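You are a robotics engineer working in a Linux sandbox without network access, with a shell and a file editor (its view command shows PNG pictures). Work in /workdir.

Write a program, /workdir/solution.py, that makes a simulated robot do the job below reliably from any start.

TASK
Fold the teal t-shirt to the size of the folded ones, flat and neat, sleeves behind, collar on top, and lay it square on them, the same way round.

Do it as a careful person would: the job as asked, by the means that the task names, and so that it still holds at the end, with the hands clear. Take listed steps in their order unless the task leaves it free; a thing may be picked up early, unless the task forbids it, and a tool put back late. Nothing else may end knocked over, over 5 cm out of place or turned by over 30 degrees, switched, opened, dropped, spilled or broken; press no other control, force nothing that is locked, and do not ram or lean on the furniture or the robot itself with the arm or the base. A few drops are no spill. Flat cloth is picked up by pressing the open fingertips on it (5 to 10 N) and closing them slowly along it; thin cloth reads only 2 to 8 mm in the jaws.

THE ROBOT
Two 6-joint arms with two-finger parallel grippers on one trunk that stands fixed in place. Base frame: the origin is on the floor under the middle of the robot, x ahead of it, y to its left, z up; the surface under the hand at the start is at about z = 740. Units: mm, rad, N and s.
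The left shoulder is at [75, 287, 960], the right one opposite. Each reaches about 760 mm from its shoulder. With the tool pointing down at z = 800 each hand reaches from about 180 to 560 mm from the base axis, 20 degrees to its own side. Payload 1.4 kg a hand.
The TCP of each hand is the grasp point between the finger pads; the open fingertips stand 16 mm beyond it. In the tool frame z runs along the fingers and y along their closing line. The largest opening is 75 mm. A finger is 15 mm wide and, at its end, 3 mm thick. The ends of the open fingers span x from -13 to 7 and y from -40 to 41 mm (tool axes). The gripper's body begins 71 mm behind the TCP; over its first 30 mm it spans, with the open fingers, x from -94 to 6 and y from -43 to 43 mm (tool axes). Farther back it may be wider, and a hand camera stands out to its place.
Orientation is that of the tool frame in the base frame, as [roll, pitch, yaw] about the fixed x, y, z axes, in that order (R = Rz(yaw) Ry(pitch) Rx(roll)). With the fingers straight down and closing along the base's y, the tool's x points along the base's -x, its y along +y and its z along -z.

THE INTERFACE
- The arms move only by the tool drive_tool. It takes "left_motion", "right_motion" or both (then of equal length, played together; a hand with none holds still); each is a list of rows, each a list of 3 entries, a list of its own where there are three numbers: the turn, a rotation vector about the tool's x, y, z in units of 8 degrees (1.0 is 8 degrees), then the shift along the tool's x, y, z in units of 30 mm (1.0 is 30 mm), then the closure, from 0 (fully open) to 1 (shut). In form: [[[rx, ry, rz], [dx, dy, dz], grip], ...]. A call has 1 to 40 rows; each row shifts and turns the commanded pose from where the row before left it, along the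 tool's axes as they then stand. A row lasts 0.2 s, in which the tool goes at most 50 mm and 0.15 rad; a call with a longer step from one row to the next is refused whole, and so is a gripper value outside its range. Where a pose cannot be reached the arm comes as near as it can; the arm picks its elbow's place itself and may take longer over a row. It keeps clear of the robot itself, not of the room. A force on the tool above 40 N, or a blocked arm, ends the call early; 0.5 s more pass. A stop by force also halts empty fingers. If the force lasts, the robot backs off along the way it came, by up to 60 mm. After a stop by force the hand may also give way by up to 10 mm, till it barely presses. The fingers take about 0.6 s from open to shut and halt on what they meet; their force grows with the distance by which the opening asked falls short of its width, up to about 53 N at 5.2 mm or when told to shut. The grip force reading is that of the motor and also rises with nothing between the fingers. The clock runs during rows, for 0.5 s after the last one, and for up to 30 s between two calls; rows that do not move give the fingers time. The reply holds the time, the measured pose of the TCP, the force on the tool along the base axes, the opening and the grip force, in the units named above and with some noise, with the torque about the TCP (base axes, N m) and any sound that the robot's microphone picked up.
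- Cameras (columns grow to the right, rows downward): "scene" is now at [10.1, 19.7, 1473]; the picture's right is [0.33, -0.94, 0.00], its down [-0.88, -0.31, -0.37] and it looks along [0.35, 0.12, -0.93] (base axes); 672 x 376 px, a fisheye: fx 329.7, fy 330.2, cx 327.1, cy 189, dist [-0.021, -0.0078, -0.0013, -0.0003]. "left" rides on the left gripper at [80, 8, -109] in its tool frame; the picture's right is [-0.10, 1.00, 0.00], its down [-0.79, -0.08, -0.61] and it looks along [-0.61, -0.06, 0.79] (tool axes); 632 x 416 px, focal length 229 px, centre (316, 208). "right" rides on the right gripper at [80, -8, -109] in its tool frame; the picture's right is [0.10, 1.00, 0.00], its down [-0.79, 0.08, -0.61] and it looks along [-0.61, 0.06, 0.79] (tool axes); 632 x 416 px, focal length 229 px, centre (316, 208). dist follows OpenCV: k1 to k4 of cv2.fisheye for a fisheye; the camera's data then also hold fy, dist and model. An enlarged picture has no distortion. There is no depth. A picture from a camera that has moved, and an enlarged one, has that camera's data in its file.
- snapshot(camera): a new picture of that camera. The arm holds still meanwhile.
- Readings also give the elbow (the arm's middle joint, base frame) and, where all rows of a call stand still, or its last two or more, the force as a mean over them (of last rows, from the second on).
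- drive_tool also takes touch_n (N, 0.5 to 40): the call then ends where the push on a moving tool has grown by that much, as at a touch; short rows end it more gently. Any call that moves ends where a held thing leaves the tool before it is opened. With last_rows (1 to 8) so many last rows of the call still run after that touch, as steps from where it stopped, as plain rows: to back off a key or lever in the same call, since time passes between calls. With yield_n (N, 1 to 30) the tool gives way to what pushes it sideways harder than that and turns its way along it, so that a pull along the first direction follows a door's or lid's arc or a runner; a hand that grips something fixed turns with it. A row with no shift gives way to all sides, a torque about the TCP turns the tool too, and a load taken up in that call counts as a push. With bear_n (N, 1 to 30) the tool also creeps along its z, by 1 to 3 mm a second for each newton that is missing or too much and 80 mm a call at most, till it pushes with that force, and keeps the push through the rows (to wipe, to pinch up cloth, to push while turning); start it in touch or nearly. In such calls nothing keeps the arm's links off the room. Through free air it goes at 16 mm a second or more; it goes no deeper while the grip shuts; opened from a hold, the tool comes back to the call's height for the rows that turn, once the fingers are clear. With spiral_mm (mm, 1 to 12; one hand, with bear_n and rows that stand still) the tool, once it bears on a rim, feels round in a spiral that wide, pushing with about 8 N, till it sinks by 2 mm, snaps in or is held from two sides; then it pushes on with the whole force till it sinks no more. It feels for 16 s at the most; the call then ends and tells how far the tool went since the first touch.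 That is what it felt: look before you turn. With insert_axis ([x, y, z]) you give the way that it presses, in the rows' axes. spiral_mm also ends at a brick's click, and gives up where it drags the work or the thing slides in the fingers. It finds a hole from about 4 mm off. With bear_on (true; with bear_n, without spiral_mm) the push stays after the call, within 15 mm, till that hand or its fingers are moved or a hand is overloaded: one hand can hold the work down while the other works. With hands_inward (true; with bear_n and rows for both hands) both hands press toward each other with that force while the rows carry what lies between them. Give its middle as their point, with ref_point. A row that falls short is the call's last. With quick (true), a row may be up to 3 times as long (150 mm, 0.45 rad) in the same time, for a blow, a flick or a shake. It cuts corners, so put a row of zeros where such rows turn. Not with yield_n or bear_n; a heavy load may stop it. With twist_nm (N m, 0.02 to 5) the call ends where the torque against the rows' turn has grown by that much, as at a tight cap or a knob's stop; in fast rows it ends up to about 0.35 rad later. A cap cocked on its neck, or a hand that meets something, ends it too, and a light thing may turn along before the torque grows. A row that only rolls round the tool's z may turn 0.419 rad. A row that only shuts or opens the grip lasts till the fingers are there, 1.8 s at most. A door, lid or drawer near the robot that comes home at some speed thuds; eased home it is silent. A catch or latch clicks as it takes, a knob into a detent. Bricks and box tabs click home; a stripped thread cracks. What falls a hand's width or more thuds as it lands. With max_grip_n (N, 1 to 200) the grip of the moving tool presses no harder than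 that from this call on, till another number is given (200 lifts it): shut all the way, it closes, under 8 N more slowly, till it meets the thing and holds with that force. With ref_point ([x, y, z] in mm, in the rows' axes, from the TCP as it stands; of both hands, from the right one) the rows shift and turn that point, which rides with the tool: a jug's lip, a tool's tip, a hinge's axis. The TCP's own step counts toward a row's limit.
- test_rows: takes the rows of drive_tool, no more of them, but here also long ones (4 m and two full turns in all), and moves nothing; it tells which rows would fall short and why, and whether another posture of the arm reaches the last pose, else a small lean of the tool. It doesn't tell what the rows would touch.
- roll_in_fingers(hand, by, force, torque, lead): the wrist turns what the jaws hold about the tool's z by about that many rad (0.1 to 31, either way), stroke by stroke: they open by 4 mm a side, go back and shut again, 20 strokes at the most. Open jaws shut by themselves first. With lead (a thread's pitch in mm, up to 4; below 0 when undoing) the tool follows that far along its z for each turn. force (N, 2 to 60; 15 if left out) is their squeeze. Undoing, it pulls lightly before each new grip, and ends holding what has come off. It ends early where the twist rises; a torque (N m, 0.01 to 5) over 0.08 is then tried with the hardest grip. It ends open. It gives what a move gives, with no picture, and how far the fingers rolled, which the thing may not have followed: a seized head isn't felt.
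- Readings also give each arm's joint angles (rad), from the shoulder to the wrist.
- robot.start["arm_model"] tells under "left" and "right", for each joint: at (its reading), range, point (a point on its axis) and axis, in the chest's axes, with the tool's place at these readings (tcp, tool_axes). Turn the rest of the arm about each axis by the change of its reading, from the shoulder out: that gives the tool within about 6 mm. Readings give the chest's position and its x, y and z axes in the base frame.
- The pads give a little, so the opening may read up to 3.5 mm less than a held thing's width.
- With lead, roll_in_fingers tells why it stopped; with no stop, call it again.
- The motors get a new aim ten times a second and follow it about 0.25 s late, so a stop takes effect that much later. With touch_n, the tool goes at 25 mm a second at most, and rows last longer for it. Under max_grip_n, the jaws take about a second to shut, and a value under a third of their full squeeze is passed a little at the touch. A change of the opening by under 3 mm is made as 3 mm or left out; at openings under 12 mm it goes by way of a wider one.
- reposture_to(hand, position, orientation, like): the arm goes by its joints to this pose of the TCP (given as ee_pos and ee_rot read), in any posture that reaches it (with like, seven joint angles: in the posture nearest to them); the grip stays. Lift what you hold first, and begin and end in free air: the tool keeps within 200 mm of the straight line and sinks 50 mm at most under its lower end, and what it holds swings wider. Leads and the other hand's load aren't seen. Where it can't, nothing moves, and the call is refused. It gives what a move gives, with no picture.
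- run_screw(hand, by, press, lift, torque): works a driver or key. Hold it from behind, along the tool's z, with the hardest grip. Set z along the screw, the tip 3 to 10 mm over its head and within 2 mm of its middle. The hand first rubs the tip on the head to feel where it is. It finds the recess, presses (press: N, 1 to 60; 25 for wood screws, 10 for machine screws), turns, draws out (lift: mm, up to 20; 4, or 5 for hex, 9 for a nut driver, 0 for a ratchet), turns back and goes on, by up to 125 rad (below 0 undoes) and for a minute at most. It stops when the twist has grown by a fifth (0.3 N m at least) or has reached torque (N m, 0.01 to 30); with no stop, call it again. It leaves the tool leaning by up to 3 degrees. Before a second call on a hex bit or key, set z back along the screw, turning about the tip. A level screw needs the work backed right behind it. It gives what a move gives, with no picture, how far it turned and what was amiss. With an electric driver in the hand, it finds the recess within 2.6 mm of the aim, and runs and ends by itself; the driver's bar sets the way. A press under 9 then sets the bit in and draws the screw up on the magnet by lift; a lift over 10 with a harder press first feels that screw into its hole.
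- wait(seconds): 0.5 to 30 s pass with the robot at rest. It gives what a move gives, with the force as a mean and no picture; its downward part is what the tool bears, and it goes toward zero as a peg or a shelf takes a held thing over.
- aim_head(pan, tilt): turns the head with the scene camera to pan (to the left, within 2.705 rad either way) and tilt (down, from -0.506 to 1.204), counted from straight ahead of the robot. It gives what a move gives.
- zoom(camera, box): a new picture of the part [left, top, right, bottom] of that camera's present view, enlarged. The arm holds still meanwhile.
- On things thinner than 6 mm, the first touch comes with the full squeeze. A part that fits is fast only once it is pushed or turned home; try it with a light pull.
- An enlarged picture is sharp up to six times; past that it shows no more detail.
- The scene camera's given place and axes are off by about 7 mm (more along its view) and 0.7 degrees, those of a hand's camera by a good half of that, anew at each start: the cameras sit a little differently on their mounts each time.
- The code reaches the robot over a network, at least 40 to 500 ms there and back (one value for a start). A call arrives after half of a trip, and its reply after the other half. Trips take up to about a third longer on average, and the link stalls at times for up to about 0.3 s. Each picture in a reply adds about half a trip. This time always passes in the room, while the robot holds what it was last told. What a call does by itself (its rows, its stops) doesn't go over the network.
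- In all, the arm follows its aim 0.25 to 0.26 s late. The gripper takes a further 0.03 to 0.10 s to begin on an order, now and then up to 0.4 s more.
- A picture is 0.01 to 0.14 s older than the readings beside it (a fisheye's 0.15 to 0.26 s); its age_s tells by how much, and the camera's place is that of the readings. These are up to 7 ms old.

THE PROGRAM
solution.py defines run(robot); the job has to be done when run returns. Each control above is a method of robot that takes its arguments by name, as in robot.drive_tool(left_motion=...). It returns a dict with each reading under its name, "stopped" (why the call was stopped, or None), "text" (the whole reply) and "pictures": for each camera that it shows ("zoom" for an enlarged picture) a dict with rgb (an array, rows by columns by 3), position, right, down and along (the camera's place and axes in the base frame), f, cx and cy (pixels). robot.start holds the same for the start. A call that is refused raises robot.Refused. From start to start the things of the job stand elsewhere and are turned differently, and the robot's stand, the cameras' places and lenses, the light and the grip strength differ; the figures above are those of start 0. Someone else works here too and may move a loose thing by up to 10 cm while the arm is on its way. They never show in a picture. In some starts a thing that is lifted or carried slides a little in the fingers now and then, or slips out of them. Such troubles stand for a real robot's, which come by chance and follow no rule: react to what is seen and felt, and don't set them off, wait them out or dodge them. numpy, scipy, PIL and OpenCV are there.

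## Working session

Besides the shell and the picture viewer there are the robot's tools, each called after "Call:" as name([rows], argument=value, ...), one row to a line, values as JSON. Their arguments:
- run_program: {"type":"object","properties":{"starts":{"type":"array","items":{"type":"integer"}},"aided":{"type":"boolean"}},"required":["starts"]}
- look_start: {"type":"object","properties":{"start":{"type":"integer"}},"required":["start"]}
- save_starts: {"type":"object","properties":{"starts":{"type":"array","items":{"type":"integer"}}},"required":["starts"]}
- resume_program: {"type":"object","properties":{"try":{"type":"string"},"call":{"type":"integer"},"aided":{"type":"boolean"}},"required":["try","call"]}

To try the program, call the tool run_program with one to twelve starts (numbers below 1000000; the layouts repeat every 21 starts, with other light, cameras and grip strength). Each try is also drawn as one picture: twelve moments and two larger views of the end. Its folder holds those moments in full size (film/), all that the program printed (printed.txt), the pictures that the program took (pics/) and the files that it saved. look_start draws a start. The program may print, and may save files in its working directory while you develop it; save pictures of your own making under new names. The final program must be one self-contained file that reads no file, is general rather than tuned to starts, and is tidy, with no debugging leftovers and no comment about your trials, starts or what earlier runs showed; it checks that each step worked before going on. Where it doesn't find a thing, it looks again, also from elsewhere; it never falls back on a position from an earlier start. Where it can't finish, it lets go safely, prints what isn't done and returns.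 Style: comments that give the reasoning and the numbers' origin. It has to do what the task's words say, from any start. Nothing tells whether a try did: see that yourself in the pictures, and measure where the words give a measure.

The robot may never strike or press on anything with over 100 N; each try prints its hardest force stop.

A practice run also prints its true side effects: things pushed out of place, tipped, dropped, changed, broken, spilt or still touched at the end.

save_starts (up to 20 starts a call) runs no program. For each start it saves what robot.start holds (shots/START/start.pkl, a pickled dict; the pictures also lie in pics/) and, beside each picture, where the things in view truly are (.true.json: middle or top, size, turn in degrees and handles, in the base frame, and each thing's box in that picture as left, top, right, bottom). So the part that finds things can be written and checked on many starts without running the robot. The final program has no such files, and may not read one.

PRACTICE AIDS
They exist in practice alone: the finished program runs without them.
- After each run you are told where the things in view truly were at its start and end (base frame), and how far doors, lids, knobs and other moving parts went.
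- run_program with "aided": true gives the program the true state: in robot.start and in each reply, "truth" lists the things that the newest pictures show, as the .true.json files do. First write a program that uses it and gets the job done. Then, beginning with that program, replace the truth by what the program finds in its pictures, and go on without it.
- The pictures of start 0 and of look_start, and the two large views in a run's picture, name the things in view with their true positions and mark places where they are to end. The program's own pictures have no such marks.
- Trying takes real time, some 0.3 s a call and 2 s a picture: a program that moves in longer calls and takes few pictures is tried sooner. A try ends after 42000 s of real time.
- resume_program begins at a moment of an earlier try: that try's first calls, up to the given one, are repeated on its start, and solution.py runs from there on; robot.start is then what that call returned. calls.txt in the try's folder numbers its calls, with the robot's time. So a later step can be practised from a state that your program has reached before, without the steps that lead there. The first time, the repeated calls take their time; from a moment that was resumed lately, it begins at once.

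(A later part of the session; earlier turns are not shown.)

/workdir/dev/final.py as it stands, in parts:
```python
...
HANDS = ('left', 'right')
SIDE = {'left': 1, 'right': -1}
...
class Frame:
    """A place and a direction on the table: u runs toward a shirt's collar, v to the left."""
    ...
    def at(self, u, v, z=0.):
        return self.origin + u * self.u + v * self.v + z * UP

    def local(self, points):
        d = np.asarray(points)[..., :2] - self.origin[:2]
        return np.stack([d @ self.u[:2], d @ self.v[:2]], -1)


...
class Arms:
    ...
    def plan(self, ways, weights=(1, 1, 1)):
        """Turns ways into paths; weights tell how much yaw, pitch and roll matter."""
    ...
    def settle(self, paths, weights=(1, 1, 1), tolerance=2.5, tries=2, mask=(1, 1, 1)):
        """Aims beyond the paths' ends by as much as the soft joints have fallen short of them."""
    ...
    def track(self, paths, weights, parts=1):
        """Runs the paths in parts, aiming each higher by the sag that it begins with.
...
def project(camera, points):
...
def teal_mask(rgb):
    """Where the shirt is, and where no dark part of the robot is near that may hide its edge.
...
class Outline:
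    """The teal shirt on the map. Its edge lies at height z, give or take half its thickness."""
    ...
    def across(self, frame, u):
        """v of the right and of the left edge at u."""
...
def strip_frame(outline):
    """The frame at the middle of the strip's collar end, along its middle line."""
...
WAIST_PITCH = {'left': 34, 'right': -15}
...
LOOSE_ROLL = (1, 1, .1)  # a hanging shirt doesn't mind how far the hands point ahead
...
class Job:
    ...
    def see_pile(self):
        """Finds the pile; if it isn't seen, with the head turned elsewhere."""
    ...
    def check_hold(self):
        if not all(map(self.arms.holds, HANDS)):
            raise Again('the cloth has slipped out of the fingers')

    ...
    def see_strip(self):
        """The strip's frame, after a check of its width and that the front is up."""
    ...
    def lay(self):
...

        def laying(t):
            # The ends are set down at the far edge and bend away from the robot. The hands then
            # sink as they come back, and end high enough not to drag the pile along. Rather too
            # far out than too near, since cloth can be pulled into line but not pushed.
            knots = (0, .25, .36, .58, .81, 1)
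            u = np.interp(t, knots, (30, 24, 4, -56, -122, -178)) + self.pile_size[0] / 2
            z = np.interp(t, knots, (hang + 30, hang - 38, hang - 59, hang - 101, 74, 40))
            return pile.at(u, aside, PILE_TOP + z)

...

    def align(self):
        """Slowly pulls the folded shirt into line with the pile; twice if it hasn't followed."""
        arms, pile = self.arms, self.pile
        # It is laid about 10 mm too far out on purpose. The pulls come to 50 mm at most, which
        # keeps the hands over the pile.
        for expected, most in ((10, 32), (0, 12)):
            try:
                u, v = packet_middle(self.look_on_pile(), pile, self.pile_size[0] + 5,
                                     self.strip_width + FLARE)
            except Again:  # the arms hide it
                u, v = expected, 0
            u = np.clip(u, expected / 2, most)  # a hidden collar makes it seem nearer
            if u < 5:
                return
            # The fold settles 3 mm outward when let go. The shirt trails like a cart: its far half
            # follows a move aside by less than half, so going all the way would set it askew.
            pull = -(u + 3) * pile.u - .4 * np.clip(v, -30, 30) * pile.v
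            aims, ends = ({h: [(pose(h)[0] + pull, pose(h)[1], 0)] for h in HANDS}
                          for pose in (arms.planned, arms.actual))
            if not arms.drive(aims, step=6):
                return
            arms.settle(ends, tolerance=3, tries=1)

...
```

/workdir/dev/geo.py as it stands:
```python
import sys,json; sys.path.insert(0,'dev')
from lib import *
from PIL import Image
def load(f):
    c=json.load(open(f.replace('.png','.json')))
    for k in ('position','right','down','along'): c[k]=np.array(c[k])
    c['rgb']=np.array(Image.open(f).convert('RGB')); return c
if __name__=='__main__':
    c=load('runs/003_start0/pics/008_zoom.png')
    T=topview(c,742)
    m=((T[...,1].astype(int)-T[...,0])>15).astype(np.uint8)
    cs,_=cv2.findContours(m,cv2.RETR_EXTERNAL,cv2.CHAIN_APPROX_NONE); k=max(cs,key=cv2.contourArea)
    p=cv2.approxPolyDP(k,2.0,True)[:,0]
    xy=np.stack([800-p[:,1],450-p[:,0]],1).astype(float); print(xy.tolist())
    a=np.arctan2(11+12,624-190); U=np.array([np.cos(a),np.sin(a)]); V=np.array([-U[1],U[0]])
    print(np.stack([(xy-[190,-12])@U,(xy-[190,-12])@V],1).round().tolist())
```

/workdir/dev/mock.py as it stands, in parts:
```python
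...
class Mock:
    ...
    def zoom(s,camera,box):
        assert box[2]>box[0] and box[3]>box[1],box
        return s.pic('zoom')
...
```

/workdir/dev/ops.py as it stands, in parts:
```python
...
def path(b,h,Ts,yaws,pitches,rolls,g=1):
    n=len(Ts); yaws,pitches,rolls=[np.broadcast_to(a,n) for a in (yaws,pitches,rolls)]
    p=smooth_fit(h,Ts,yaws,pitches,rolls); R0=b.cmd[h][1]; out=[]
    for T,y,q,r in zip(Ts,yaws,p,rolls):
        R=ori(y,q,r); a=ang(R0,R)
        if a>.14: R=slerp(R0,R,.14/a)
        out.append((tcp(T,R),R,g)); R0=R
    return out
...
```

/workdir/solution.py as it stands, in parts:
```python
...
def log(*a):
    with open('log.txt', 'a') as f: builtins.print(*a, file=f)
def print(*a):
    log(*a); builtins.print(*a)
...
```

Call:
run_program(starts=[924,926,927,928,930,931,933,935,937,939,941,943])

```text
start 924: the program ran to its end; ended at 209 s after 94 calls; force stops 0; side effects: guest pile was pushed out of place; picture: runs/050_start924/film.png
truly, at the start (base frame, mm): teal t-shirt middle [421.0, 0.0, 742.0], its own corners (two of the hem, then the upper outer ends) [[199.0, -178.0, 742.0], [181.0, 154.0, 742.0], [523.0, 258.0, 743.0], [549.0, -246.0, 743.0]], the middle of its top edge [624.0, 11.0, 742.0], 100% lying open; folded white t-shirt middle [336.0, -409.0, 771.0], turned -73.0 degrees; folded yellow t-shirt middle [346.0, -398.0, 750.0], turned -75.0 degrees
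truly, at the end (base frame, mm): teal t-shirt middle [336.0, -332.0, 795.0], its own corners (two of the hem, then the upper outer ends) [[441.0, -308.0, 787.0], [421.0, -351.0, 790.0], [409.0, -311.0, 799.0], [390.0, -361.0, 797.0]], the middle of its top edge [446.0, -316.0, 787.0], 28% lying open; folded white t-shirt middle [343.0, -322.0, 771.0], turned -84.0 degrees; folded yellow t-shirt middle [355.0, -314.0, 750.0], turned -87.0 degrees
Folded to [239. 204.] mm on a pile of [231. 190.] mm; near, right, far and left edge stand out by [ 3. 19.  6. -5.] mm.
Done.

start 926: the program ran to its end; ended at 207 s after 94 calls; force stops 0; side effects: none; picture: runs/050_start926/film.png
truly, at the start (base frame, mm): teal t-shirt middle [421.0, 0.0, 742.0], its own corners (two of the hem, then the upper outer ends) [[199.0, -178.0, 742.0], [181.0, 154.0, 742.0], [523.0, 258.0, 743.0], [549.0, -246.0, 743.0]], the middle of its top edge [624.0, 11.0, 742.0], 100% lying open; folded white t-shirt middle [340.0, -376.0, 771.0], turned -108.0 degrees; folded yellow t-shirt middle [350.0, -374.0, 750.0], turned -111.0 degrees
truly, at the end (base frame, mm): teal t-shirt middle [334.0, -317.0, 793.0], its own corners (two of the hem, then the upper outer ends) [[437.0, -241.0, 786.0], [430.0, -342.0, 787.0], [389.0, -273.0, 790.0], [405.0, -347.0, 795.0]], the middle of its top edge [442.0, -312.0, 783.0], 27% lying open; folded white t-shirt middle [347.0, -330.0, 771.0], turned -97.0 degrees; folded yellow t-shirt middle [357.0, -334.0, 750.0], turned -99.0 degrees
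Folded to [228. 217.] mm on a pile of [228. 188.] mm; near, right, far and left edge stand out by [ 4. -9. -5. 37.] mm.
Not done: the shirt isn't within 25 mm of the pile's size; the shirt isn't within 25 mm of the pile's edges.

start 927: the program ran to its end; ended at 213 s after 96 calls; force stops 0; side effects: guest pile was pushed out of place; picture: runs/050_start927/film.png
truly, at the start (base frame, mm): teal t-shirt middle [448.0, -11.0, 742.0], its own corners (two of the hem, then the upper outer ends) [[225.0, -189.0, 742.0], [208.0, 144.0, 742.0], [550.0, 247.0, 743.0], [576.0, -257.0, 743.0]], the middle of its top edge [651.0, 0.0, 742.0], 100% lying open; folded white t-shirt middle [410.0, -454.0, 771.0], turned -76.0 degrees; folded yellow t-shirt middle [420.0, -441.0, 750.0], turned -79.0 degrees
truly, at the end (base frame, mm): teal t-shirt middle [401.0, -298.0, 794.0], its own corners (two of the hem, then the upper outer ends) [[502.0, -251.0, 791.0], [496.0, -305.0, 791.0], [449.0, -257.0, 794.0], [462.0, -344.0, 796.0]], the middle of its top edge [509.0, -316.0, 785.0], 26% lying open; folded white t-shirt middle [401.0, -301.0, 771.0], turned -84.0 degrees; folded yellow t-shirt middle [413.0, -294.0, 750.0], turned -87.0 degrees
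Folded to [236. 197.] mm on a pile of [229. 189.] mm; near, right, far and left edge stand out by [-9.  8. 16. -1.] mm.
Done.

start 928: the program ran to its end; ended at 207 s after 100 calls; force stops 0; side effects: guest pile was pushed out of place; picture: runs/050_start928/film.png
truly, at the start (base frame, mm): teal t-shirt middle [501.0, 118.0, 742.0], its own corners (two of the hem, then the upper outer ends) [[291.0, -75.0, 742.0], [252.0, 256.0, 742.0], [586.0, 382.0, 743.0], [644.0, -119.0, 743.0]], the middle of its top edge [702.0, 141.0, 742.0], 100% lying open; folded white t-shirt middle [415.0, -307.0, 771.0], turned -93.0 degrees; folded yellow t-shirt middle [425.0, -308.0, 750.0], turned -96.0 degrees
truly, at the end (base frame, mm): teal t-shirt middle [406.0, -251.0, 795.0], its own corners (two of the hem, then the upper outer ends) [[512.0, -221.0, 788.0], [513.0, -332.0, 783.0], [468.0, -252.0, 787.0], [456.0, -288.0, 800.0]], the middle of its top edge [514.0, -240.0, 788.0], 28% lying open; folded white t-shirt middle [414.0, -256.0, 771.0], turned -91.0 degrees; folded yellow t-shirt middle [424.0, -255.0, 750.0], turned -94.0 degrees
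Folded to [222. 216.] mm on a pile of [226. 185.] mm; near, right, far and left edge stand out by [-1. 12. -3. 19.] mm.
Not done: the shirt isn't within 25 mm of the pile's size.

start 930: the program ran to its end; ended at 240 s after 97 calls; force stops 0; side effects: guest pile was pushed out of place; picture: runs/050_start930/film.png
truly, at the start (base frame, mm): teal t-shirt middle [421.0, 0.0, 742.0], its own corners (two of the hem, then the upper outer ends) [[199.0, -178.0, 742.0], [181.0, 154.0, 742.0], [523.0, 258.0, 743.0], [549.0, -246.0, 743.0]], the middle of its top edge [624.0, 11.0, 742.0], 100% lying open; folded white t-shirt middle [353.0, -408.0, 771.0], turned -105.0 degrees; folded yellow t-shirt middle [362.0, -408.0, 750.0], turned -107.0 degrees
truly, at the end (base frame, mm): teal t-shirt middle [335.0, -319.0, 797.0], its own corners (two of the hem, then the upper outer ends) [[415.0, -291.0, 788.0], [443.0, -357.0, 783.0], [387.0, -298.0, 794.0], [364.0, -375.0, 797.0]], the middle of its top edge [446.0, -350.0, 783.0], 26% lying open; folded white t-shirt middle [350.0, -320.0, 771.0], turned -94.0 degrees; folded yellow t-shirt middle [360.0, -321.0, 750.0], turned -96.0 degrees
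Folded to [231. 186.] mm on a pile of [226. 189.] mm; near, right, far and left edge stand out by [ 2. -0.  2. -3.] mm.
Done.

start 931: the program ran to its end; ended at 201 s after 102 calls; force stops 0; side effects: guest pile was pushed out of place; picture: runs/050_start931/film.png
truly, at the start (base frame, mm): teal t-shirt middle [527.0, 133.0, 742.0], its own corners (two of the hem, then the upper outer ends) [[305.0, -46.0, 742.0], [287.0, 287.0, 742.0], [628.0, 391.0, 743.0], [655.0, -113.0, 743.0]], the middle of its top edge [730.0, 143.0, 742.0], 100% lying open; folded white t-shirt middle [458.0, -290.0, 771.0], turned -103.0 degrees; folded yellow t-shirt middle [468.0, -291.0, 750.0], turned -105.0 degrees
truly, at the end (base frame, mm): teal t-shirt middle [448.0, -234.0, 796.0], its own corners (two of the hem, then the upper outer ends) [[554.0, -189.0, 786.0], [548.0, -300.0, 787.0], [496.0, -218.0, 803.0], [510.0, -267.0, 790.0]], the middle of its top edge [556.0, -239.0, 785.0], 27% lying open
Folded to [223. 205.] mm on a pile of [228. 186.] mm; near, right, far and left edge stand out by [-2.  4. -3. 15.] mm.
Done.

start 933: the program ran to its end; ended at 204 s after 100 calls; force stops 0; side effects: guest pile was pushed out of place; picture: runs/050_start933/film.png
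truly, at the start (base frame, mm): teal t-shirt middle [521.0, 51.0, 742.0], its own corners (two of the hem, then the upper outer ends) [[299.0, -128.0, 742.0], [281.0, 205.0, 742.0], [623.0, 309.0, 743.0], [649.0, -195.0, 743.0]], the middle of its top edge [724.0, 61.0, 742.0], 100% lying open; folded white t-shirt middle [481.0, -329.0, 771.0], turned -103.0 degrees; folded yellow t-shirt middle [491.0, -330.0, 750.0], turned -106.0 degrees
truly, at the end (base frame, mm): teal t-shirt middle [477.0, -207.0, 795.0], its own corners (two of the hem, then the upper outer ends) [[579.0, -196.0, 789.0], [562.0, -235.0, 793.0], [540.0, -156.0, 793.0], [547.0, -235.0, 802.0]], the middle of its top edge [585.0, -232.0, 784.0], 28% lying open
Folded to [237. 199.] mm on a pile of [231. 189.] mm; near, right, far and left edge stand out by [-4. 10. 11. -0.] mm.
Done.

start 935: the program ran to its end; ended at 202 s after 102 calls; force stops 0; side effects: guest pile was pushed out of place; picture: runs/050_start935/film.png
truly, at the start (base frame, mm): teal t-shirt middle [451.0, 48.0, 742.0], its own corners (two of the hem, then the upper outer ends) [[217.0, -115.0, 742.0], [222.0, 218.0, 742.0], [569.0, 299.0, 743.0], [562.0, -206.0, 743.0]], the middle of its top edge [654.0, 45.0, 742.0], 100% lying open; folded white t-shirt middle [337.0, -369.0, 771.0], turned -98.0 degrees; folded yellow t-shirt middle [347.0, -373.0, 750.0], turned -101.0 degrees
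truly, at the end (base frame, mm): teal t-shirt middle [342.0, -318.0, 794.0], its own corners (two of the hem, then the upper outer ends) [[450.0, -314.0, 791.0], [429.0, -338.0, 790.0], [431.0, -292.0, 790.0], [403.0, -341.0, 799.0]], the middle of its top edge [447.0, -345.0, 786.0], 28% lying open; folded white t-shirt middle [340.0, -305.0, 771.0], turned -96.0 degrees; folded yellow t-shirt middle [350.0, -308.0, 750.0], turned -98.0 degrees
Folded to [236. 208.] mm on a pile of [231. 190.] mm; near, right, far and left edge stand out by [-11.  24.  17.  -6.] mm.
Done.

start 937: the program ran to its end; ended at 186 s after 101 calls; force stops 0; side effects: guest pile was pushed out of place; picture: runs/050_start937/film.png
truly, at the start (base frame, mm): teal t-shirt middle [421.0, 100.0, 742.0], its own corners (two of the hem, then the upper outer ends) [[199.0, -78.0, 742.0], [181.0, 255.0, 742.0], [523.0, 359.0, 743.0], [549.0, -146.0, 743.0]], the middle of its top edge [624.0, 111.0, 742.0], 100% lying open; folded white t-shirt middle [276.0, -231.0, 771.0], turned -88.0 degrees; folded yellow t-shirt middle [286.0, -227.0, 750.0], turned -91.0 degrees
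truly, at the end (base frame, mm): teal t-shirt middle [341.0, -229.0, 797.0], its own corners (two of the hem, then the upper outer ends) [[431.0, -134.0, 793.0], [435.0, -265.0, 783.0], [396.0, -196.0, 790.0], [414.0, -251.0, 796.0]], the middle of its top edge [452.0, -219.0, 783.0], 27% lying open; folded white t-shirt middle [356.0, -232.0, 771.0], turned -86.0 degrees; folded yellow t-shirt middle [367.0, -225.0, 750.0], turned -88.0 degrees
Folded to [231. 197.] mm on a pile of [229. 186.] mm; near, right, far and left edge stand out by [ 2. -1.  1. 11.] mm.
Done.

start 939: the program ran to its end; ended at 219 s after 106 calls; force stops 0; side effects: guest pile was pushed out of place; picture: runs/050_start939/film.png
truly, at the start (base frame, mm): teal t-shirt middle [465.0, -51.0, 742.0], its own corners (two of the hem, then the upper outer ends) [[241.0, -227.0, 742.0], [227.0, 105.0, 742.0], [568.0, 206.0, 743.0], [591.0, -298.0, 743.0]], the middle of its top edge [668.0, -42.0, 742.0], 100% lying open; folded white t-shirt middle [362.0, -482.0, 771.0], turned -77.0 degrees; folded yellow t-shirt middle [373.0, -470.0, 750.0], turned -80.0 degrees
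truly, at the end (base frame, mm): teal t-shirt middle [367.0, -332.0, 794.0], its own corners (two of the hem, then the upper outer ends) [[487.0, -239.0, 794.0], [457.0, -353.0, 789.0], [410.0, -308.0, 786.0], [415.0, -377.0, 799.0]], the middle of its top edge [473.0, -336.0, 783.0], 28% lying open; folded white t-shirt middle [363.0, -316.0, 771.0], turned -85.0 degrees; folded yellow t-shirt middle [375.0, -309.0, 750.0], turned -88.0 degrees
Folded to [241. 203.] mm on a pile of [235. 194.] mm; near, right, far and left edge stand out by [-12.  21.  18. -12.] mm.
Done.

start 941: the program ran to its end; ended at 182 s after 98 calls; force stops 0; side effects: none; picture: runs/050_start941/film.png
truly, at the start (base frame, mm): teal t-shirt middle [471.0, 100.0, 742.0], its own corners (two of the hem, then the upper outer ends) [[249.0, -78.0, 742.0], [231.0, 254.0, 742.0], [573.0, 358.0, 743.0], [599.0, -146.0, 743.0]], the middle of its top edge [674.0, 111.0, 742.0], 100% lying open; folded white t-shirt middle [372.0, -275.0, 771.0], turned -99.0 degrees; folded yellow t-shirt middle [382.0, -278.0, 750.0], turned -101.0 degrees
truly, at the end (base frame, mm): teal t-shirt middle [363.0, -265.0, 794.0], its own corners (two of the hem, then the upper outer ends) [[462.0, -255.0, 790.0], [462.0, -322.0, 786.0], [422.0, -247.0, 792.0], [428.0, -296.0, 795.0]], the middle of its top edge [471.0, -290.0, 785.0], 27% lying open; folded white t-shirt middle [372.0, -275.0, 771.0], turned -99.0 degrees; folded yellow t-shirt middle [382.0, -278.0, 750.0], turned -101.0 degrees
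Folded to [223. 201.] mm on a pile of [225. 185.] mm; near, right, far and left edge stand out by [-0. -5. -2. 22.] mm.
Done.

start 943: the program ran to its end; ended at 193 s after 103 calls; force stops 0; side effects: guest pile was pushed out of place; picture: runs/050_start943/film.png
truly, at the start (base frame, mm): teal t-shirt middle [416.0, -50.0, 742.0], its own corners (two of the hem, then the upper outer ends) [[199.0, -235.0, 742.0], [172.0, 97.0, 742.0], [510.0, 210.0, 743.0], [551.0, -293.0, 743.0]], the middle of its top edge [618.0, -34.0, 742.0], 100% lying open; folded white t-shirt middle [324.0, -491.0, 771.0], turned -79.0 degrees; folded yellow t-shirt middle [335.0, -479.0, 750.0], turned -82.0 degrees
truly, at the end (base frame, mm): teal t-shirt middle [312.0, -316.0, 793.0], its own corners (two of the hem, then the upper outer ends) [[426.0, -267.0, 792.0], [397.0, -353.0, 787.0], [383.0, -282.0, 790.0], [346.0, -359.0, 796.0]], the middle of its top edge [426.0, -298.0, 790.0], 29% lying open; folded white t-shirt middle [331.0, -308.0, 771.0], turned -86.0 degrees; folded yellow t-shirt middle [343.0, -302.0, 750.0], turned -89.0 degrees
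Folded to [247. 209.] mm on a pile of [233. 194.] mm; near, right, far and left edge stand out by [11. 16.  2. -2.] mm.
Done.
```

```bash
cd /workdir && python3 dev/regr.py 050 v | cut -c1-160 | head -16; python3 dev/over.py 050 6 1.0 faults 797
```

```text
            FL    FR     W shear    sw    ww    ws    wh  ssun   inL   inR   slL   slR    du    jL    jR   gap    dz  roll   spL   spR    px    py    pa
050_924      0    18   200    -6    39   176   170   174     2    35    39     6     6     5     6     7    18     1    48    19     8   344  -325     6
050_926     43    -2   214     5    39   167   167   165    -1    36    39     8     5    -4     7     7    21    -5    68    12     2   350  -328    -6
050_927     -5    30   191   -13    40   169   163   167    -8    37    38     7     3    -3     6     7    27    -9    54    12     4   405  -301     5
050_928     28    27   216     4    42   164   163   175    -5    39    40     9     4     8     7     7    22    -2    53    11     3   420  -262    -2
050_930      7     4   185    -5    33   179   168   170   -16    35    38    14     9     5     6     8    18     4    56    18    10   348  -322    -4
050_931     32     8   205     5    33   167   162   175    -1    37    35     7     2    -1     8     8    19    -3    65    13     7   455  -224    -6
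050_933      6    23   199    -6    41   168   168   160    -8    39    38     9     3     2     7     7    20     0    63    11     5   482  -208    -3
050_935      1    34   207    -6    42   154   172   140   -14    38    36    11     5     2     6     8    20    -2    55     7    -1   348  -317    -4
050_937     20    13   196    -1    39   166   167   169    -9    40    40     8     1     3     7     7    19     0    30    10     4   354  -226     7
050_939      3    14   200   -12    40   179   175   172    -2    35    34     6     2     2     7     8    19     5    58    19    10   364  -324     5
050_941     24    12   200    -2    36   166   163   161   -11    36    38    15    10     4     7     8    21     0    51    10     3   369  -284    -9
050_943     -1    19   204     2    39   178   182   172    -1    36    37     8     2     3     7     7    20    -3    44    14     8   333  -324     4
mean        13    17   201    -3    39   169   168   167    -6    37    38     9     4     2     7     7    20    -1    54    13     5   381  -287    -1
sd        14.9  10.2   8.3   5.8   2.8   7.1   5.5   9.5   5.5   1.7   1.8   2.7   2.7   3.2   0.5   0.5   2.4   3.6   9.7   3.7   3.2  46.2  43.4   5.3
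            FL    FR     W shear    sw    ww    ws    wh  ssun   inL   inR   slL   slR    du    jL    jR   gap    dz  roll   spL   spR    px    py    pa 12
(660, 1740, 3)
```

View /workdir/pics/sheet.png

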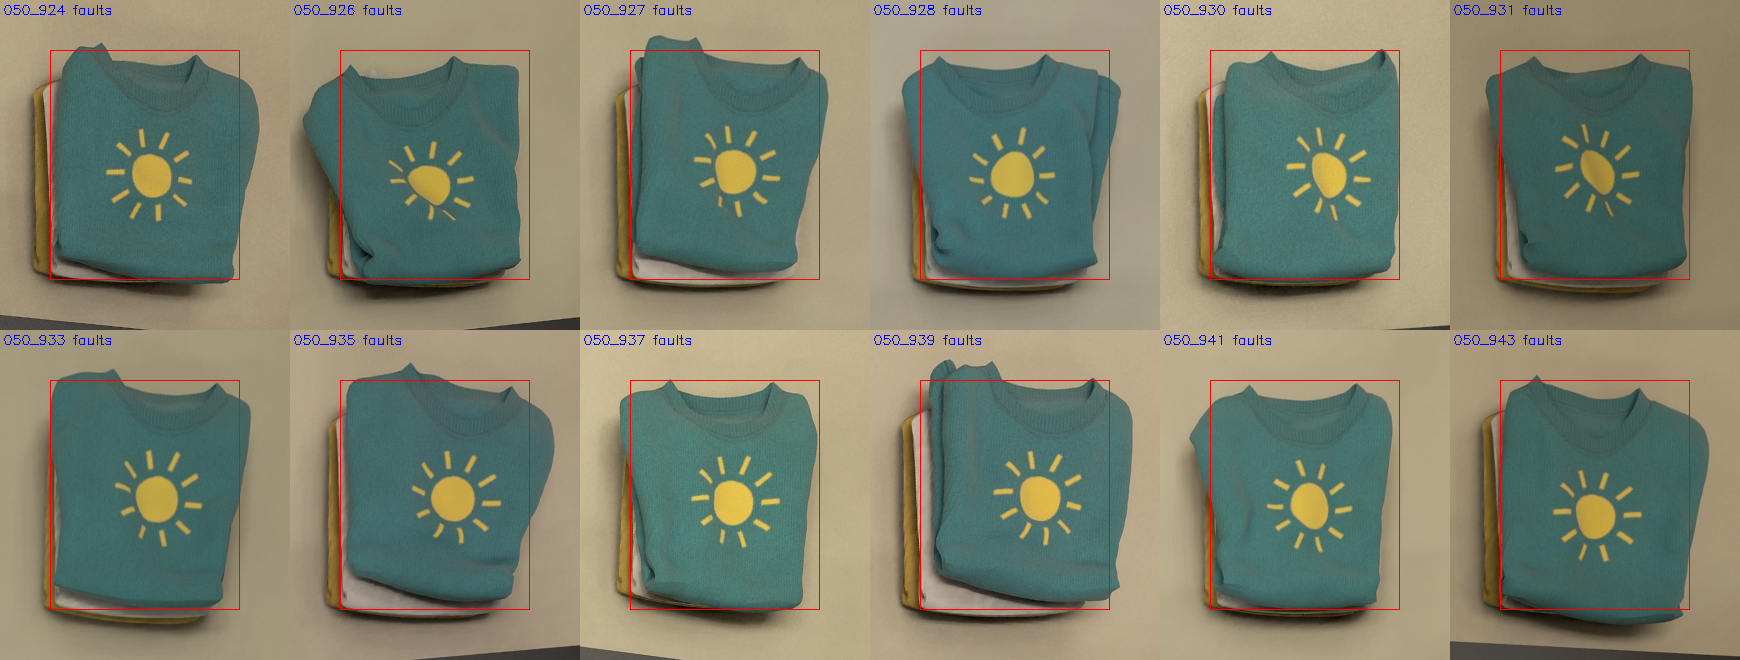

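```bash
cd /workdir && cp dev/final.py dev/final_050.py && cp dev/final_049.py dev/final.py && cp dev/final.py solution.py && cat > dev/regr2.py <<'EOF'
import sys,glob,re,os,numpy as np,cv2; sys.path.insert(0,'/workdir/dev')
from geo import load
import final as F
rows=[]; ims=[]
two=r'\| l ([-\d,]+) a([-\d,]+) e([-\d,]+) F([-\d,]+) w([\d.]+) \| r ([-\d,]+) a([-\d,]+) e([-\d,]+) F([-\d,]+) w([\d.]+)'
for d in sorted(sum((glob.glob(f'runs/{r}*') for r in sys.argv[1].split(',')),[])):
    t=open(d+'/log.txt').read(); names=re.findall(r'PIC (\S+)',t); fs=sorted(glob.glob(d+'/pics/*zoom.png'))
    if 'faults' not in names or t.count('PIC on_hold')!=2: continue
    parts=t.split('PIC on_hold')
    x,y,a=map(float,re.findall(r'  pile \[ *(\S+) +(\S+) +\S+ *\] (\S+)',parts[0])[-1]); pile=F.Frame((x,y),a)
    c=load(fs[names.index('faults')]); o=F.Outline(c,797,2)
    far=np.array([o.across(pile,u) for u in (55,70,85)]); far=np.array([far[:,0].min(),far[:,1].max()]); near=o.across(pile,-65)
    r=dict(n=d[5:].replace('start',''),SH=far.mean()-near.mean(),W=np.ptp(far),farc=far.mean(),nearc=near.mean())
    ks=[k for k,n in enumerate(names) if n=='on_hold']
    for i,k in enumerate(ks):
        H=[np.array(eval(g)) for g in re.findall(two,parts[i])[-1]]
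        mid=(H[0]+H[5])/2; dd=H[0]-H[5]; fr=F.Frame(mid,np.degrees(np.arctan2(dd[1],dd[0]))-90) if i==0 else F.Frame(mid,pile.angle)
        c=load(fs[k]); z,v=np.meshgrid(np.arange(50,-290,-1.),np.arange(150,-150,-1.),indexing='ij')
        P=fr.at(5,0,mid[2])+v[...,None]*fr.v+z[...,None]*F.UP
        uv=F.project(c,P).astype(np.float32); im=cv2.remap(c['rgb'],uv[...,0],uv[...,1],cv2.INTER_LINEAR)
        m0=F.teal_mask(c['rgb'])[0]; m=cv2.remap(m0,uv[...,0],uv[...,1],cv2.INTER_NEAREST)>0
        def ext(a,b):
            q=m&(z<=-a)&(z>=-b); return (v[q].min(),v[q].max()) if q.any() else (np.nan,np.nan)
        top,low=ext(10,40),ext(130,260)
        r[f'R{i}']=low[0]; r[f'L{i}']=low[1]; r[f'c{i}']=np.mean(low); r[f'w{i}']=np.ptp(low); r[f'tR{i}']=top[0]; r[f'dR{i}']=low[0]-top[0]
        ztop=[z[m&(abs(v-q)<3)].max(initial=-50) for q in (-35,25)]; r[f'tt{i}']=ztop[1]-ztop[0]
        r[f'dz{i}']=dd[2]; r[f'du{i}']=dd@fr.u
        if i==int(sys.argv[2]): im=np.ascontiguousarray((255*(im/255.)**.7).astype(np.uint8)); cv2.line(im,(150,0),(150,340),(255,0,0)); ims.append((r['SH'],im,r['n'],r['W']))
    rows.append(r)
K=list(rows[0])[1:]; A=np.array([[float(r[k]) for k in K] for r in rows]); A=A[~np.isnan(A).any(1)]
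print(' '*8+''.join(f'{k:>6}' for k in K),len(A)); print('mean    '+''.join(f'{x:6.0f}' for x in A.mean(0))); print('sd      '+''.join(f'{x:6.1f}' for x in A.std(0)))
C=np.corrcoef(A.T)
for i in range(4): print(f'{K[i]:8}'+''.join(f'{x:6.2f}' if abs(x)>.2 else '     .' for x in C[i]))
ims.sort(key=lambda q:q[0]); ims=ims[:12]+ims[-12:]
for s,im,n,w in ims: cv2.putText(im,f'{n} sh{s:.0f} W{w:.0f}',(3,14),0,.5,(0,0,255),1)
S=np.vstack([np.hstack([q[1] for q in ims[i:i+6]]) for i in range(0,24,6)]); cv2.imwrite('pics/sheet.png',S[...,::-1])
EOF
python3 dev/regr2.py 043,044,045,048,050 0
```

```text
            SH     W  farc nearc    R0    L0    c0    w0   tR0   dR0   tt0   dz0   du0    R1    L1    c1    w1   tR1   dR1   tt1   dz1   du1 56
mean        -0   194     1     1   -89    73    -8   162   -83    -6     4     0     0  -104    72   -16   175   -88   -16   -46    -1    -1
sd         9.0  11.5   8.5   6.1   9.9  12.0   7.8  15.6   5.7   7.0   9.0   1.8   0.0  18.2  11.6  11.9  19.2  11.7  10.6  25.6   3.9   3.6
SH        1.00     .  0.76 -0.43  0.41  0.40  0.57     .  0.24  0.38     . -0.32     .  0.47  0.46  0.59     .  0.39  0.37  0.43     .     .
W            .  1.00     .  0.32 -0.58  0.29     .  0.59 -0.57 -0.36 -0.21     .     . -0.45     . -0.31  0.47 -0.34 -0.40     .     .     .
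farc      0.76     .  1.00  0.26  0.25  0.54  0.57  0.25  0.24     .     . -0.29     .  0.46  0.63  0.66     .  0.51  0.22  0.52     .     .
nearc    -0.43  0.32  0.26  1.00 -0.25     .     .  0.28     . -0.34     .     .     .     .     .     .     .     . -0.24     .     .     .
```

View /workdir/pics/sheet.png

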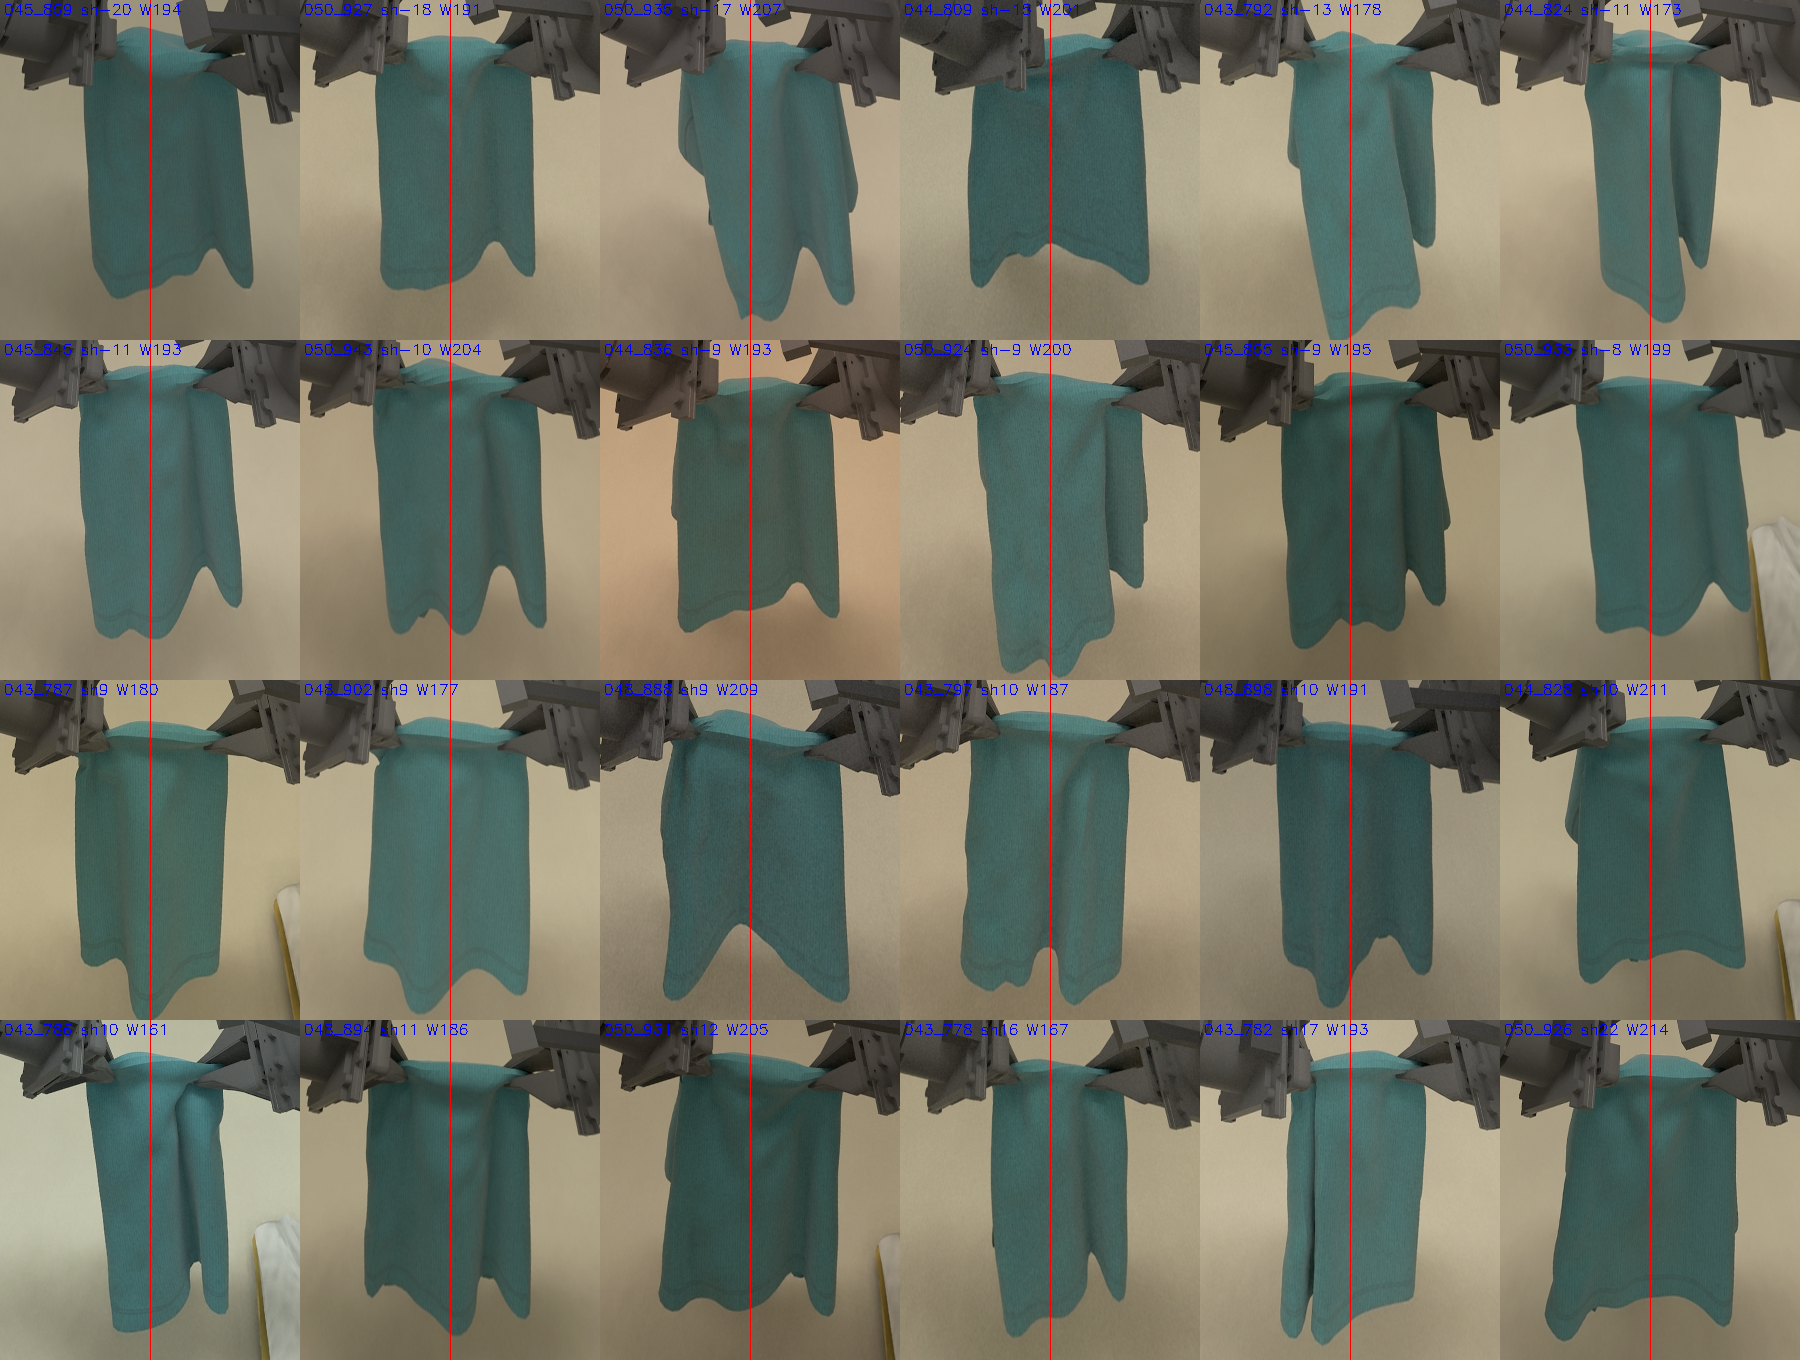

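```bash
cd /workdir && cat > dev/regr3.py <<'EOF'
import sys,glob,re,os,pickle,numpy as np,cv2; sys.path.insert(0,'/workdir/dev')
from geo import load
import final as F
rows=[]
two=r'\| l ([-\d,]+) a([-\d,]+) e([-\d,]+) F([-\d,]+) w([\d.]+) \| r ([-\d,]+) a([-\d,]+) e([-\d,]+) F([-\d,]+) w([\d.]+)'
for d in sorted(sum((glob.glob(f'runs/{r}*') for r in sys.argv[1].split(',')),[])):
    t=open(d+'/log.txt').read(); names=re.findall(r'PIC (\S+)',t); fs=sorted(glob.glob(d+'/pics/*zoom.png'))
    if 'faults' not in names or t.count('PIC on_hold')!=2: continue
    parts=t.split('PIC on_hold')
    x,y,a=map(float,re.findall(r'  pile \[ *(\S+) +(\S+) +\S+ *\] (\S+)',parts[0])[-1]); pile=F.Frame((x,y),a)
    c=load(fs[names.index('faults')]); o=F.Outline(c,797,2)
    far=np.array([o.across(pile,u) for u in (55,70,85)]); far=np.array([far[:,0].min(),far[:,1].max()]); near=o.across(pile,-65)
    r=dict(n=d[5:].replace('start',''),SH=far.mean()-near.mean(),W=np.ptp(far),farc=far.mean(),nearc=near.mean(),fR=far[0],fL=far[1],pa=a,px=x,py=y)
    st=fs[[k for k,n in enumerate(names) if n=='see_strip'][-1]]; so=F.Outline(load(st),747,10); sf=F.strip_frame(so)
    e=so.across(sf,-238); sh=so.across(sf,-60); r.update(ww=np.ptp(e),ws=np.ptp(sh),wh=np.ptp(so.across(sf,-400)),ssun=sf.local(so.sun)[0][1],bend=sh.mean()-e.mean(),sa=sf.angle)
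    L=[[np.array(eval(g)) for g in m] for m in re.findall(r'pinch\* '+two,parts[0])]
    if not L: continue
    land=[l for l in L if l[4]>60][-1]; shut=L[-1]; ll,lr,sl,sr=(sf.local(p) for p in (land[0],land[5],shut[0],shut[5]))
    r.update(inL=e[1]-ll[1],inR=lr[1]-e[0],slL=ll[1]-sl[1],slR=sr[1]-lr[1],dup=sl[0]-sr[0],jL=float(shut[4]),jR=float(shut[9]))
    ks=[k for k,n in enumerate(names) if n=='on_hold']
    for i,k in enumerate(ks):
        H=[np.array(eval(g)) for g in re.findall(two,parts[i])[-1]]
        mid=(H[0]+H[5])/2; dd=H[0]-H[5]; fr=F.Frame(mid,sf.angle) if i==0 else F.Frame(mid,pile.angle)
        c=load(fs[k]); z,v=np.meshgrid(np.arange(50,-290,-1.),np.arange(150,-150,-1.),indexing='ij')
        P=fr.at(5,0,mid[2])+v[...,None]*fr.v+z[...,None]*F.UP
        uv=F.project(c,P).astype(np.float32)
        m0=F.teal_mask(c['rgb'])[0]; m=cv2.remap(m0,uv[...,0],uv[...,1],cv2.INTER_NEAREST)>0
        def ext(a,b):
            q=m&(z<=-a)&(z>=-b); return np.array((v[q].min(),v[q].max()) if q.any() else (np.nan,np.nan))
        for nm,ab in dict(a=(30,60),b=(70,110),c=(110,160),d=(160,260),e=(70,260)).items():
            q=ext(*ab); r[f'R{nm}{i}'],r[f'L{nm}{i}'],r[f'c{nm}{i}'],r[f'w{nm}{i}']=*q,q.mean(),np.ptp(q)
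        r[f'dz{i}']=dd[2]; r[f'du{i}']=dd@fr.u; r[f'roll{i}']=H[1][2]; r[f'spL{i}']=H[1][1]-shut[1][1]; r[f'spR{i}']=shut[6][1]-H[6][1]
        r[f'mv{i}']=pile.local(mid)[1]*i
    rows.append(r)
pickle.dump(rows,open('/tmp/rows.pkl','wb'))
K=list(rows[0])[1:]; A=np.array([[float(r[k]) for k in K] for r in rows]); A=A[~np.isnan(A).any(1)]; print(len(A))
def loo(X,y):
    X=np.c_[np.ones(len(y)),X]; Hh=X@np.linalg.pinv(X); e=(y-Hh@y)/(1-np.diag(Hh)); return np.sqrt((e**2).mean()),np.linalg.pinv(X)@y
for tgt in ('W','SH','farc','fL','fR','nearc'):
    y=A[:,K.index(tgt)]; print(tgt,'sd %.1f'%y.std())
    for pool in ([k for k in K[6:] if not k.endswith('1')],K[6:]):
        ch=[]; out=''
        for _ in range(4):
            best=min((loo(A[:,[K.index(k) for k in ch+[q]]],y)[0],q) for q in pool if q not in ch and A[:,K.index(q)].std()>0); ch.append(best[1]); out+=f' {best[1]}:{best[0]:.1f}'
        print('   ',out,np.round(loo(A[:,[K.index(k) for k in ch]],y)[1],2))
EOF
python3 dev/regr3.py 043,044,045,048,050
```

```text
56
W sd 11.5
     wb0:8.4 spR0:8.3 slR:8.2 jL:8.2 [85.1  0.6 -0.5 -0.4  2.2]
     wb0:8.4 spR0:8.3 we1:8.1 roll1:7.8 [87.5  0.4 -0.5  0.2  0.3]
SH sd 9.0
     ce0:7.7 spR0:7.5 jL:7.4 dz0:7.2 [-17.4   0.7   0.3   2.8  -1. ]
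     ce0:7.7 spR1:7.4 cd1:7.3 jL:7.2 [-11.2   0.5   0.4   0.2   2.2]
farc sd 8.5
     ce0:6.7 slL:6.2 du0:6.2 bend:6.2 [-0.9  0.9  0.5 -0.6  0.5]
     cd1:6.5 Le0:5.8 cc1:5.4 slL:5.3 [-27.2  -0.    0.4   0.5   0.3]
fL sd 11.0
     Le0:8.4 bend:8.4 du0:8.4 slL:8.5 [37.8  0.7  0.7 -0.8  0.3]
     Le0:8.4 ce1:8.2 Rb0:8.0 wa1:7.8 [15.9  0.6  0.5 -0.5 -0.1]
fR sd 9.4
     ce0:7.4 Ra0:6.8 slL:6.4 spL0:6.2 [-58.4   0.7   0.6   0.6   0.5]
     cc1:6.2 wb1:5.6 ws:5.3 spL1:5.1 [-16.3   0.6  -0.1  -0.4   0.5]
nearc sd 6.1
     spR0:5.7 ws:5.5 Lb0:5.5 Le0:5.5 [30.3 -0.5 -0.2  0.4 -0.2]
     spR1:5.6 Lc1:5.3 spL0:5.1 pa:5.0 [-7.5 -0.2  0.2 -0.7  0.2]
```

```bash
cd /workdir && python3 - <<'EOF'
s=open('dev/final.py').read()
a=s.index("        def laying(t):"); b=s.index("    def align(self):")
s=s[:a]+'''        for name, (dl, dr, dz, dg) in SETS:
            ways = {h: [(Frame(high, strip.angle).at(0, SIDE[h] * (taut + dg / 2), high[2] + SIDE[h] * dz / 2),
                        (strip.angle - 90, WAIST_PITCH[h] + SIDE[h] * (splay[h][1] + (dl if h == 'left' else dr)), 30), 0)] for h in HANDS}
            paths = arms.plan(ways, LOOSE_ROLL)
            arms.track({h: paths[h] * 4 for h in HANDS}, LOOSE_ROLL)
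            arms.settle(paths, LOOSE_ROLL, tries=1)
            log('SET', name)
            self.check_hold()
        raise SystemError

'''+s[b:]
s+=open('dev/hooks.py').read()+'''
SETS=[('base',(0,0,0,0)),('L+',(13,0,0,0)),('L-',(-13,0,0,0)),('base',(0,0,0,0)),('R+',(0,13,0,0)),('R-',(0,-11,0,0)),('base',(0,0,0,0)),
 ('z+',(0,0,16,0)),('z-',(0,0,-16,0)),('base',(0,0,0,0)),('g-',(0,0,0,-16)),('g+',(0,0,0,10)),('base',(0,0,0,0))]
old_run=run
def run(robot):
    try: old_run(robot)
    except SystemError: pass
Job.fetch_pile=lambda self: (self.see_pile(), self.see_strip())
'''
open('solution.py','w').write(s)
EOF
python3 dev/mock.py runs/048_start886 2>&1 | tail -3
```

```text
calls 90 clock 134.50000000000009 /tmp/mock/900_start886/log.txt
```

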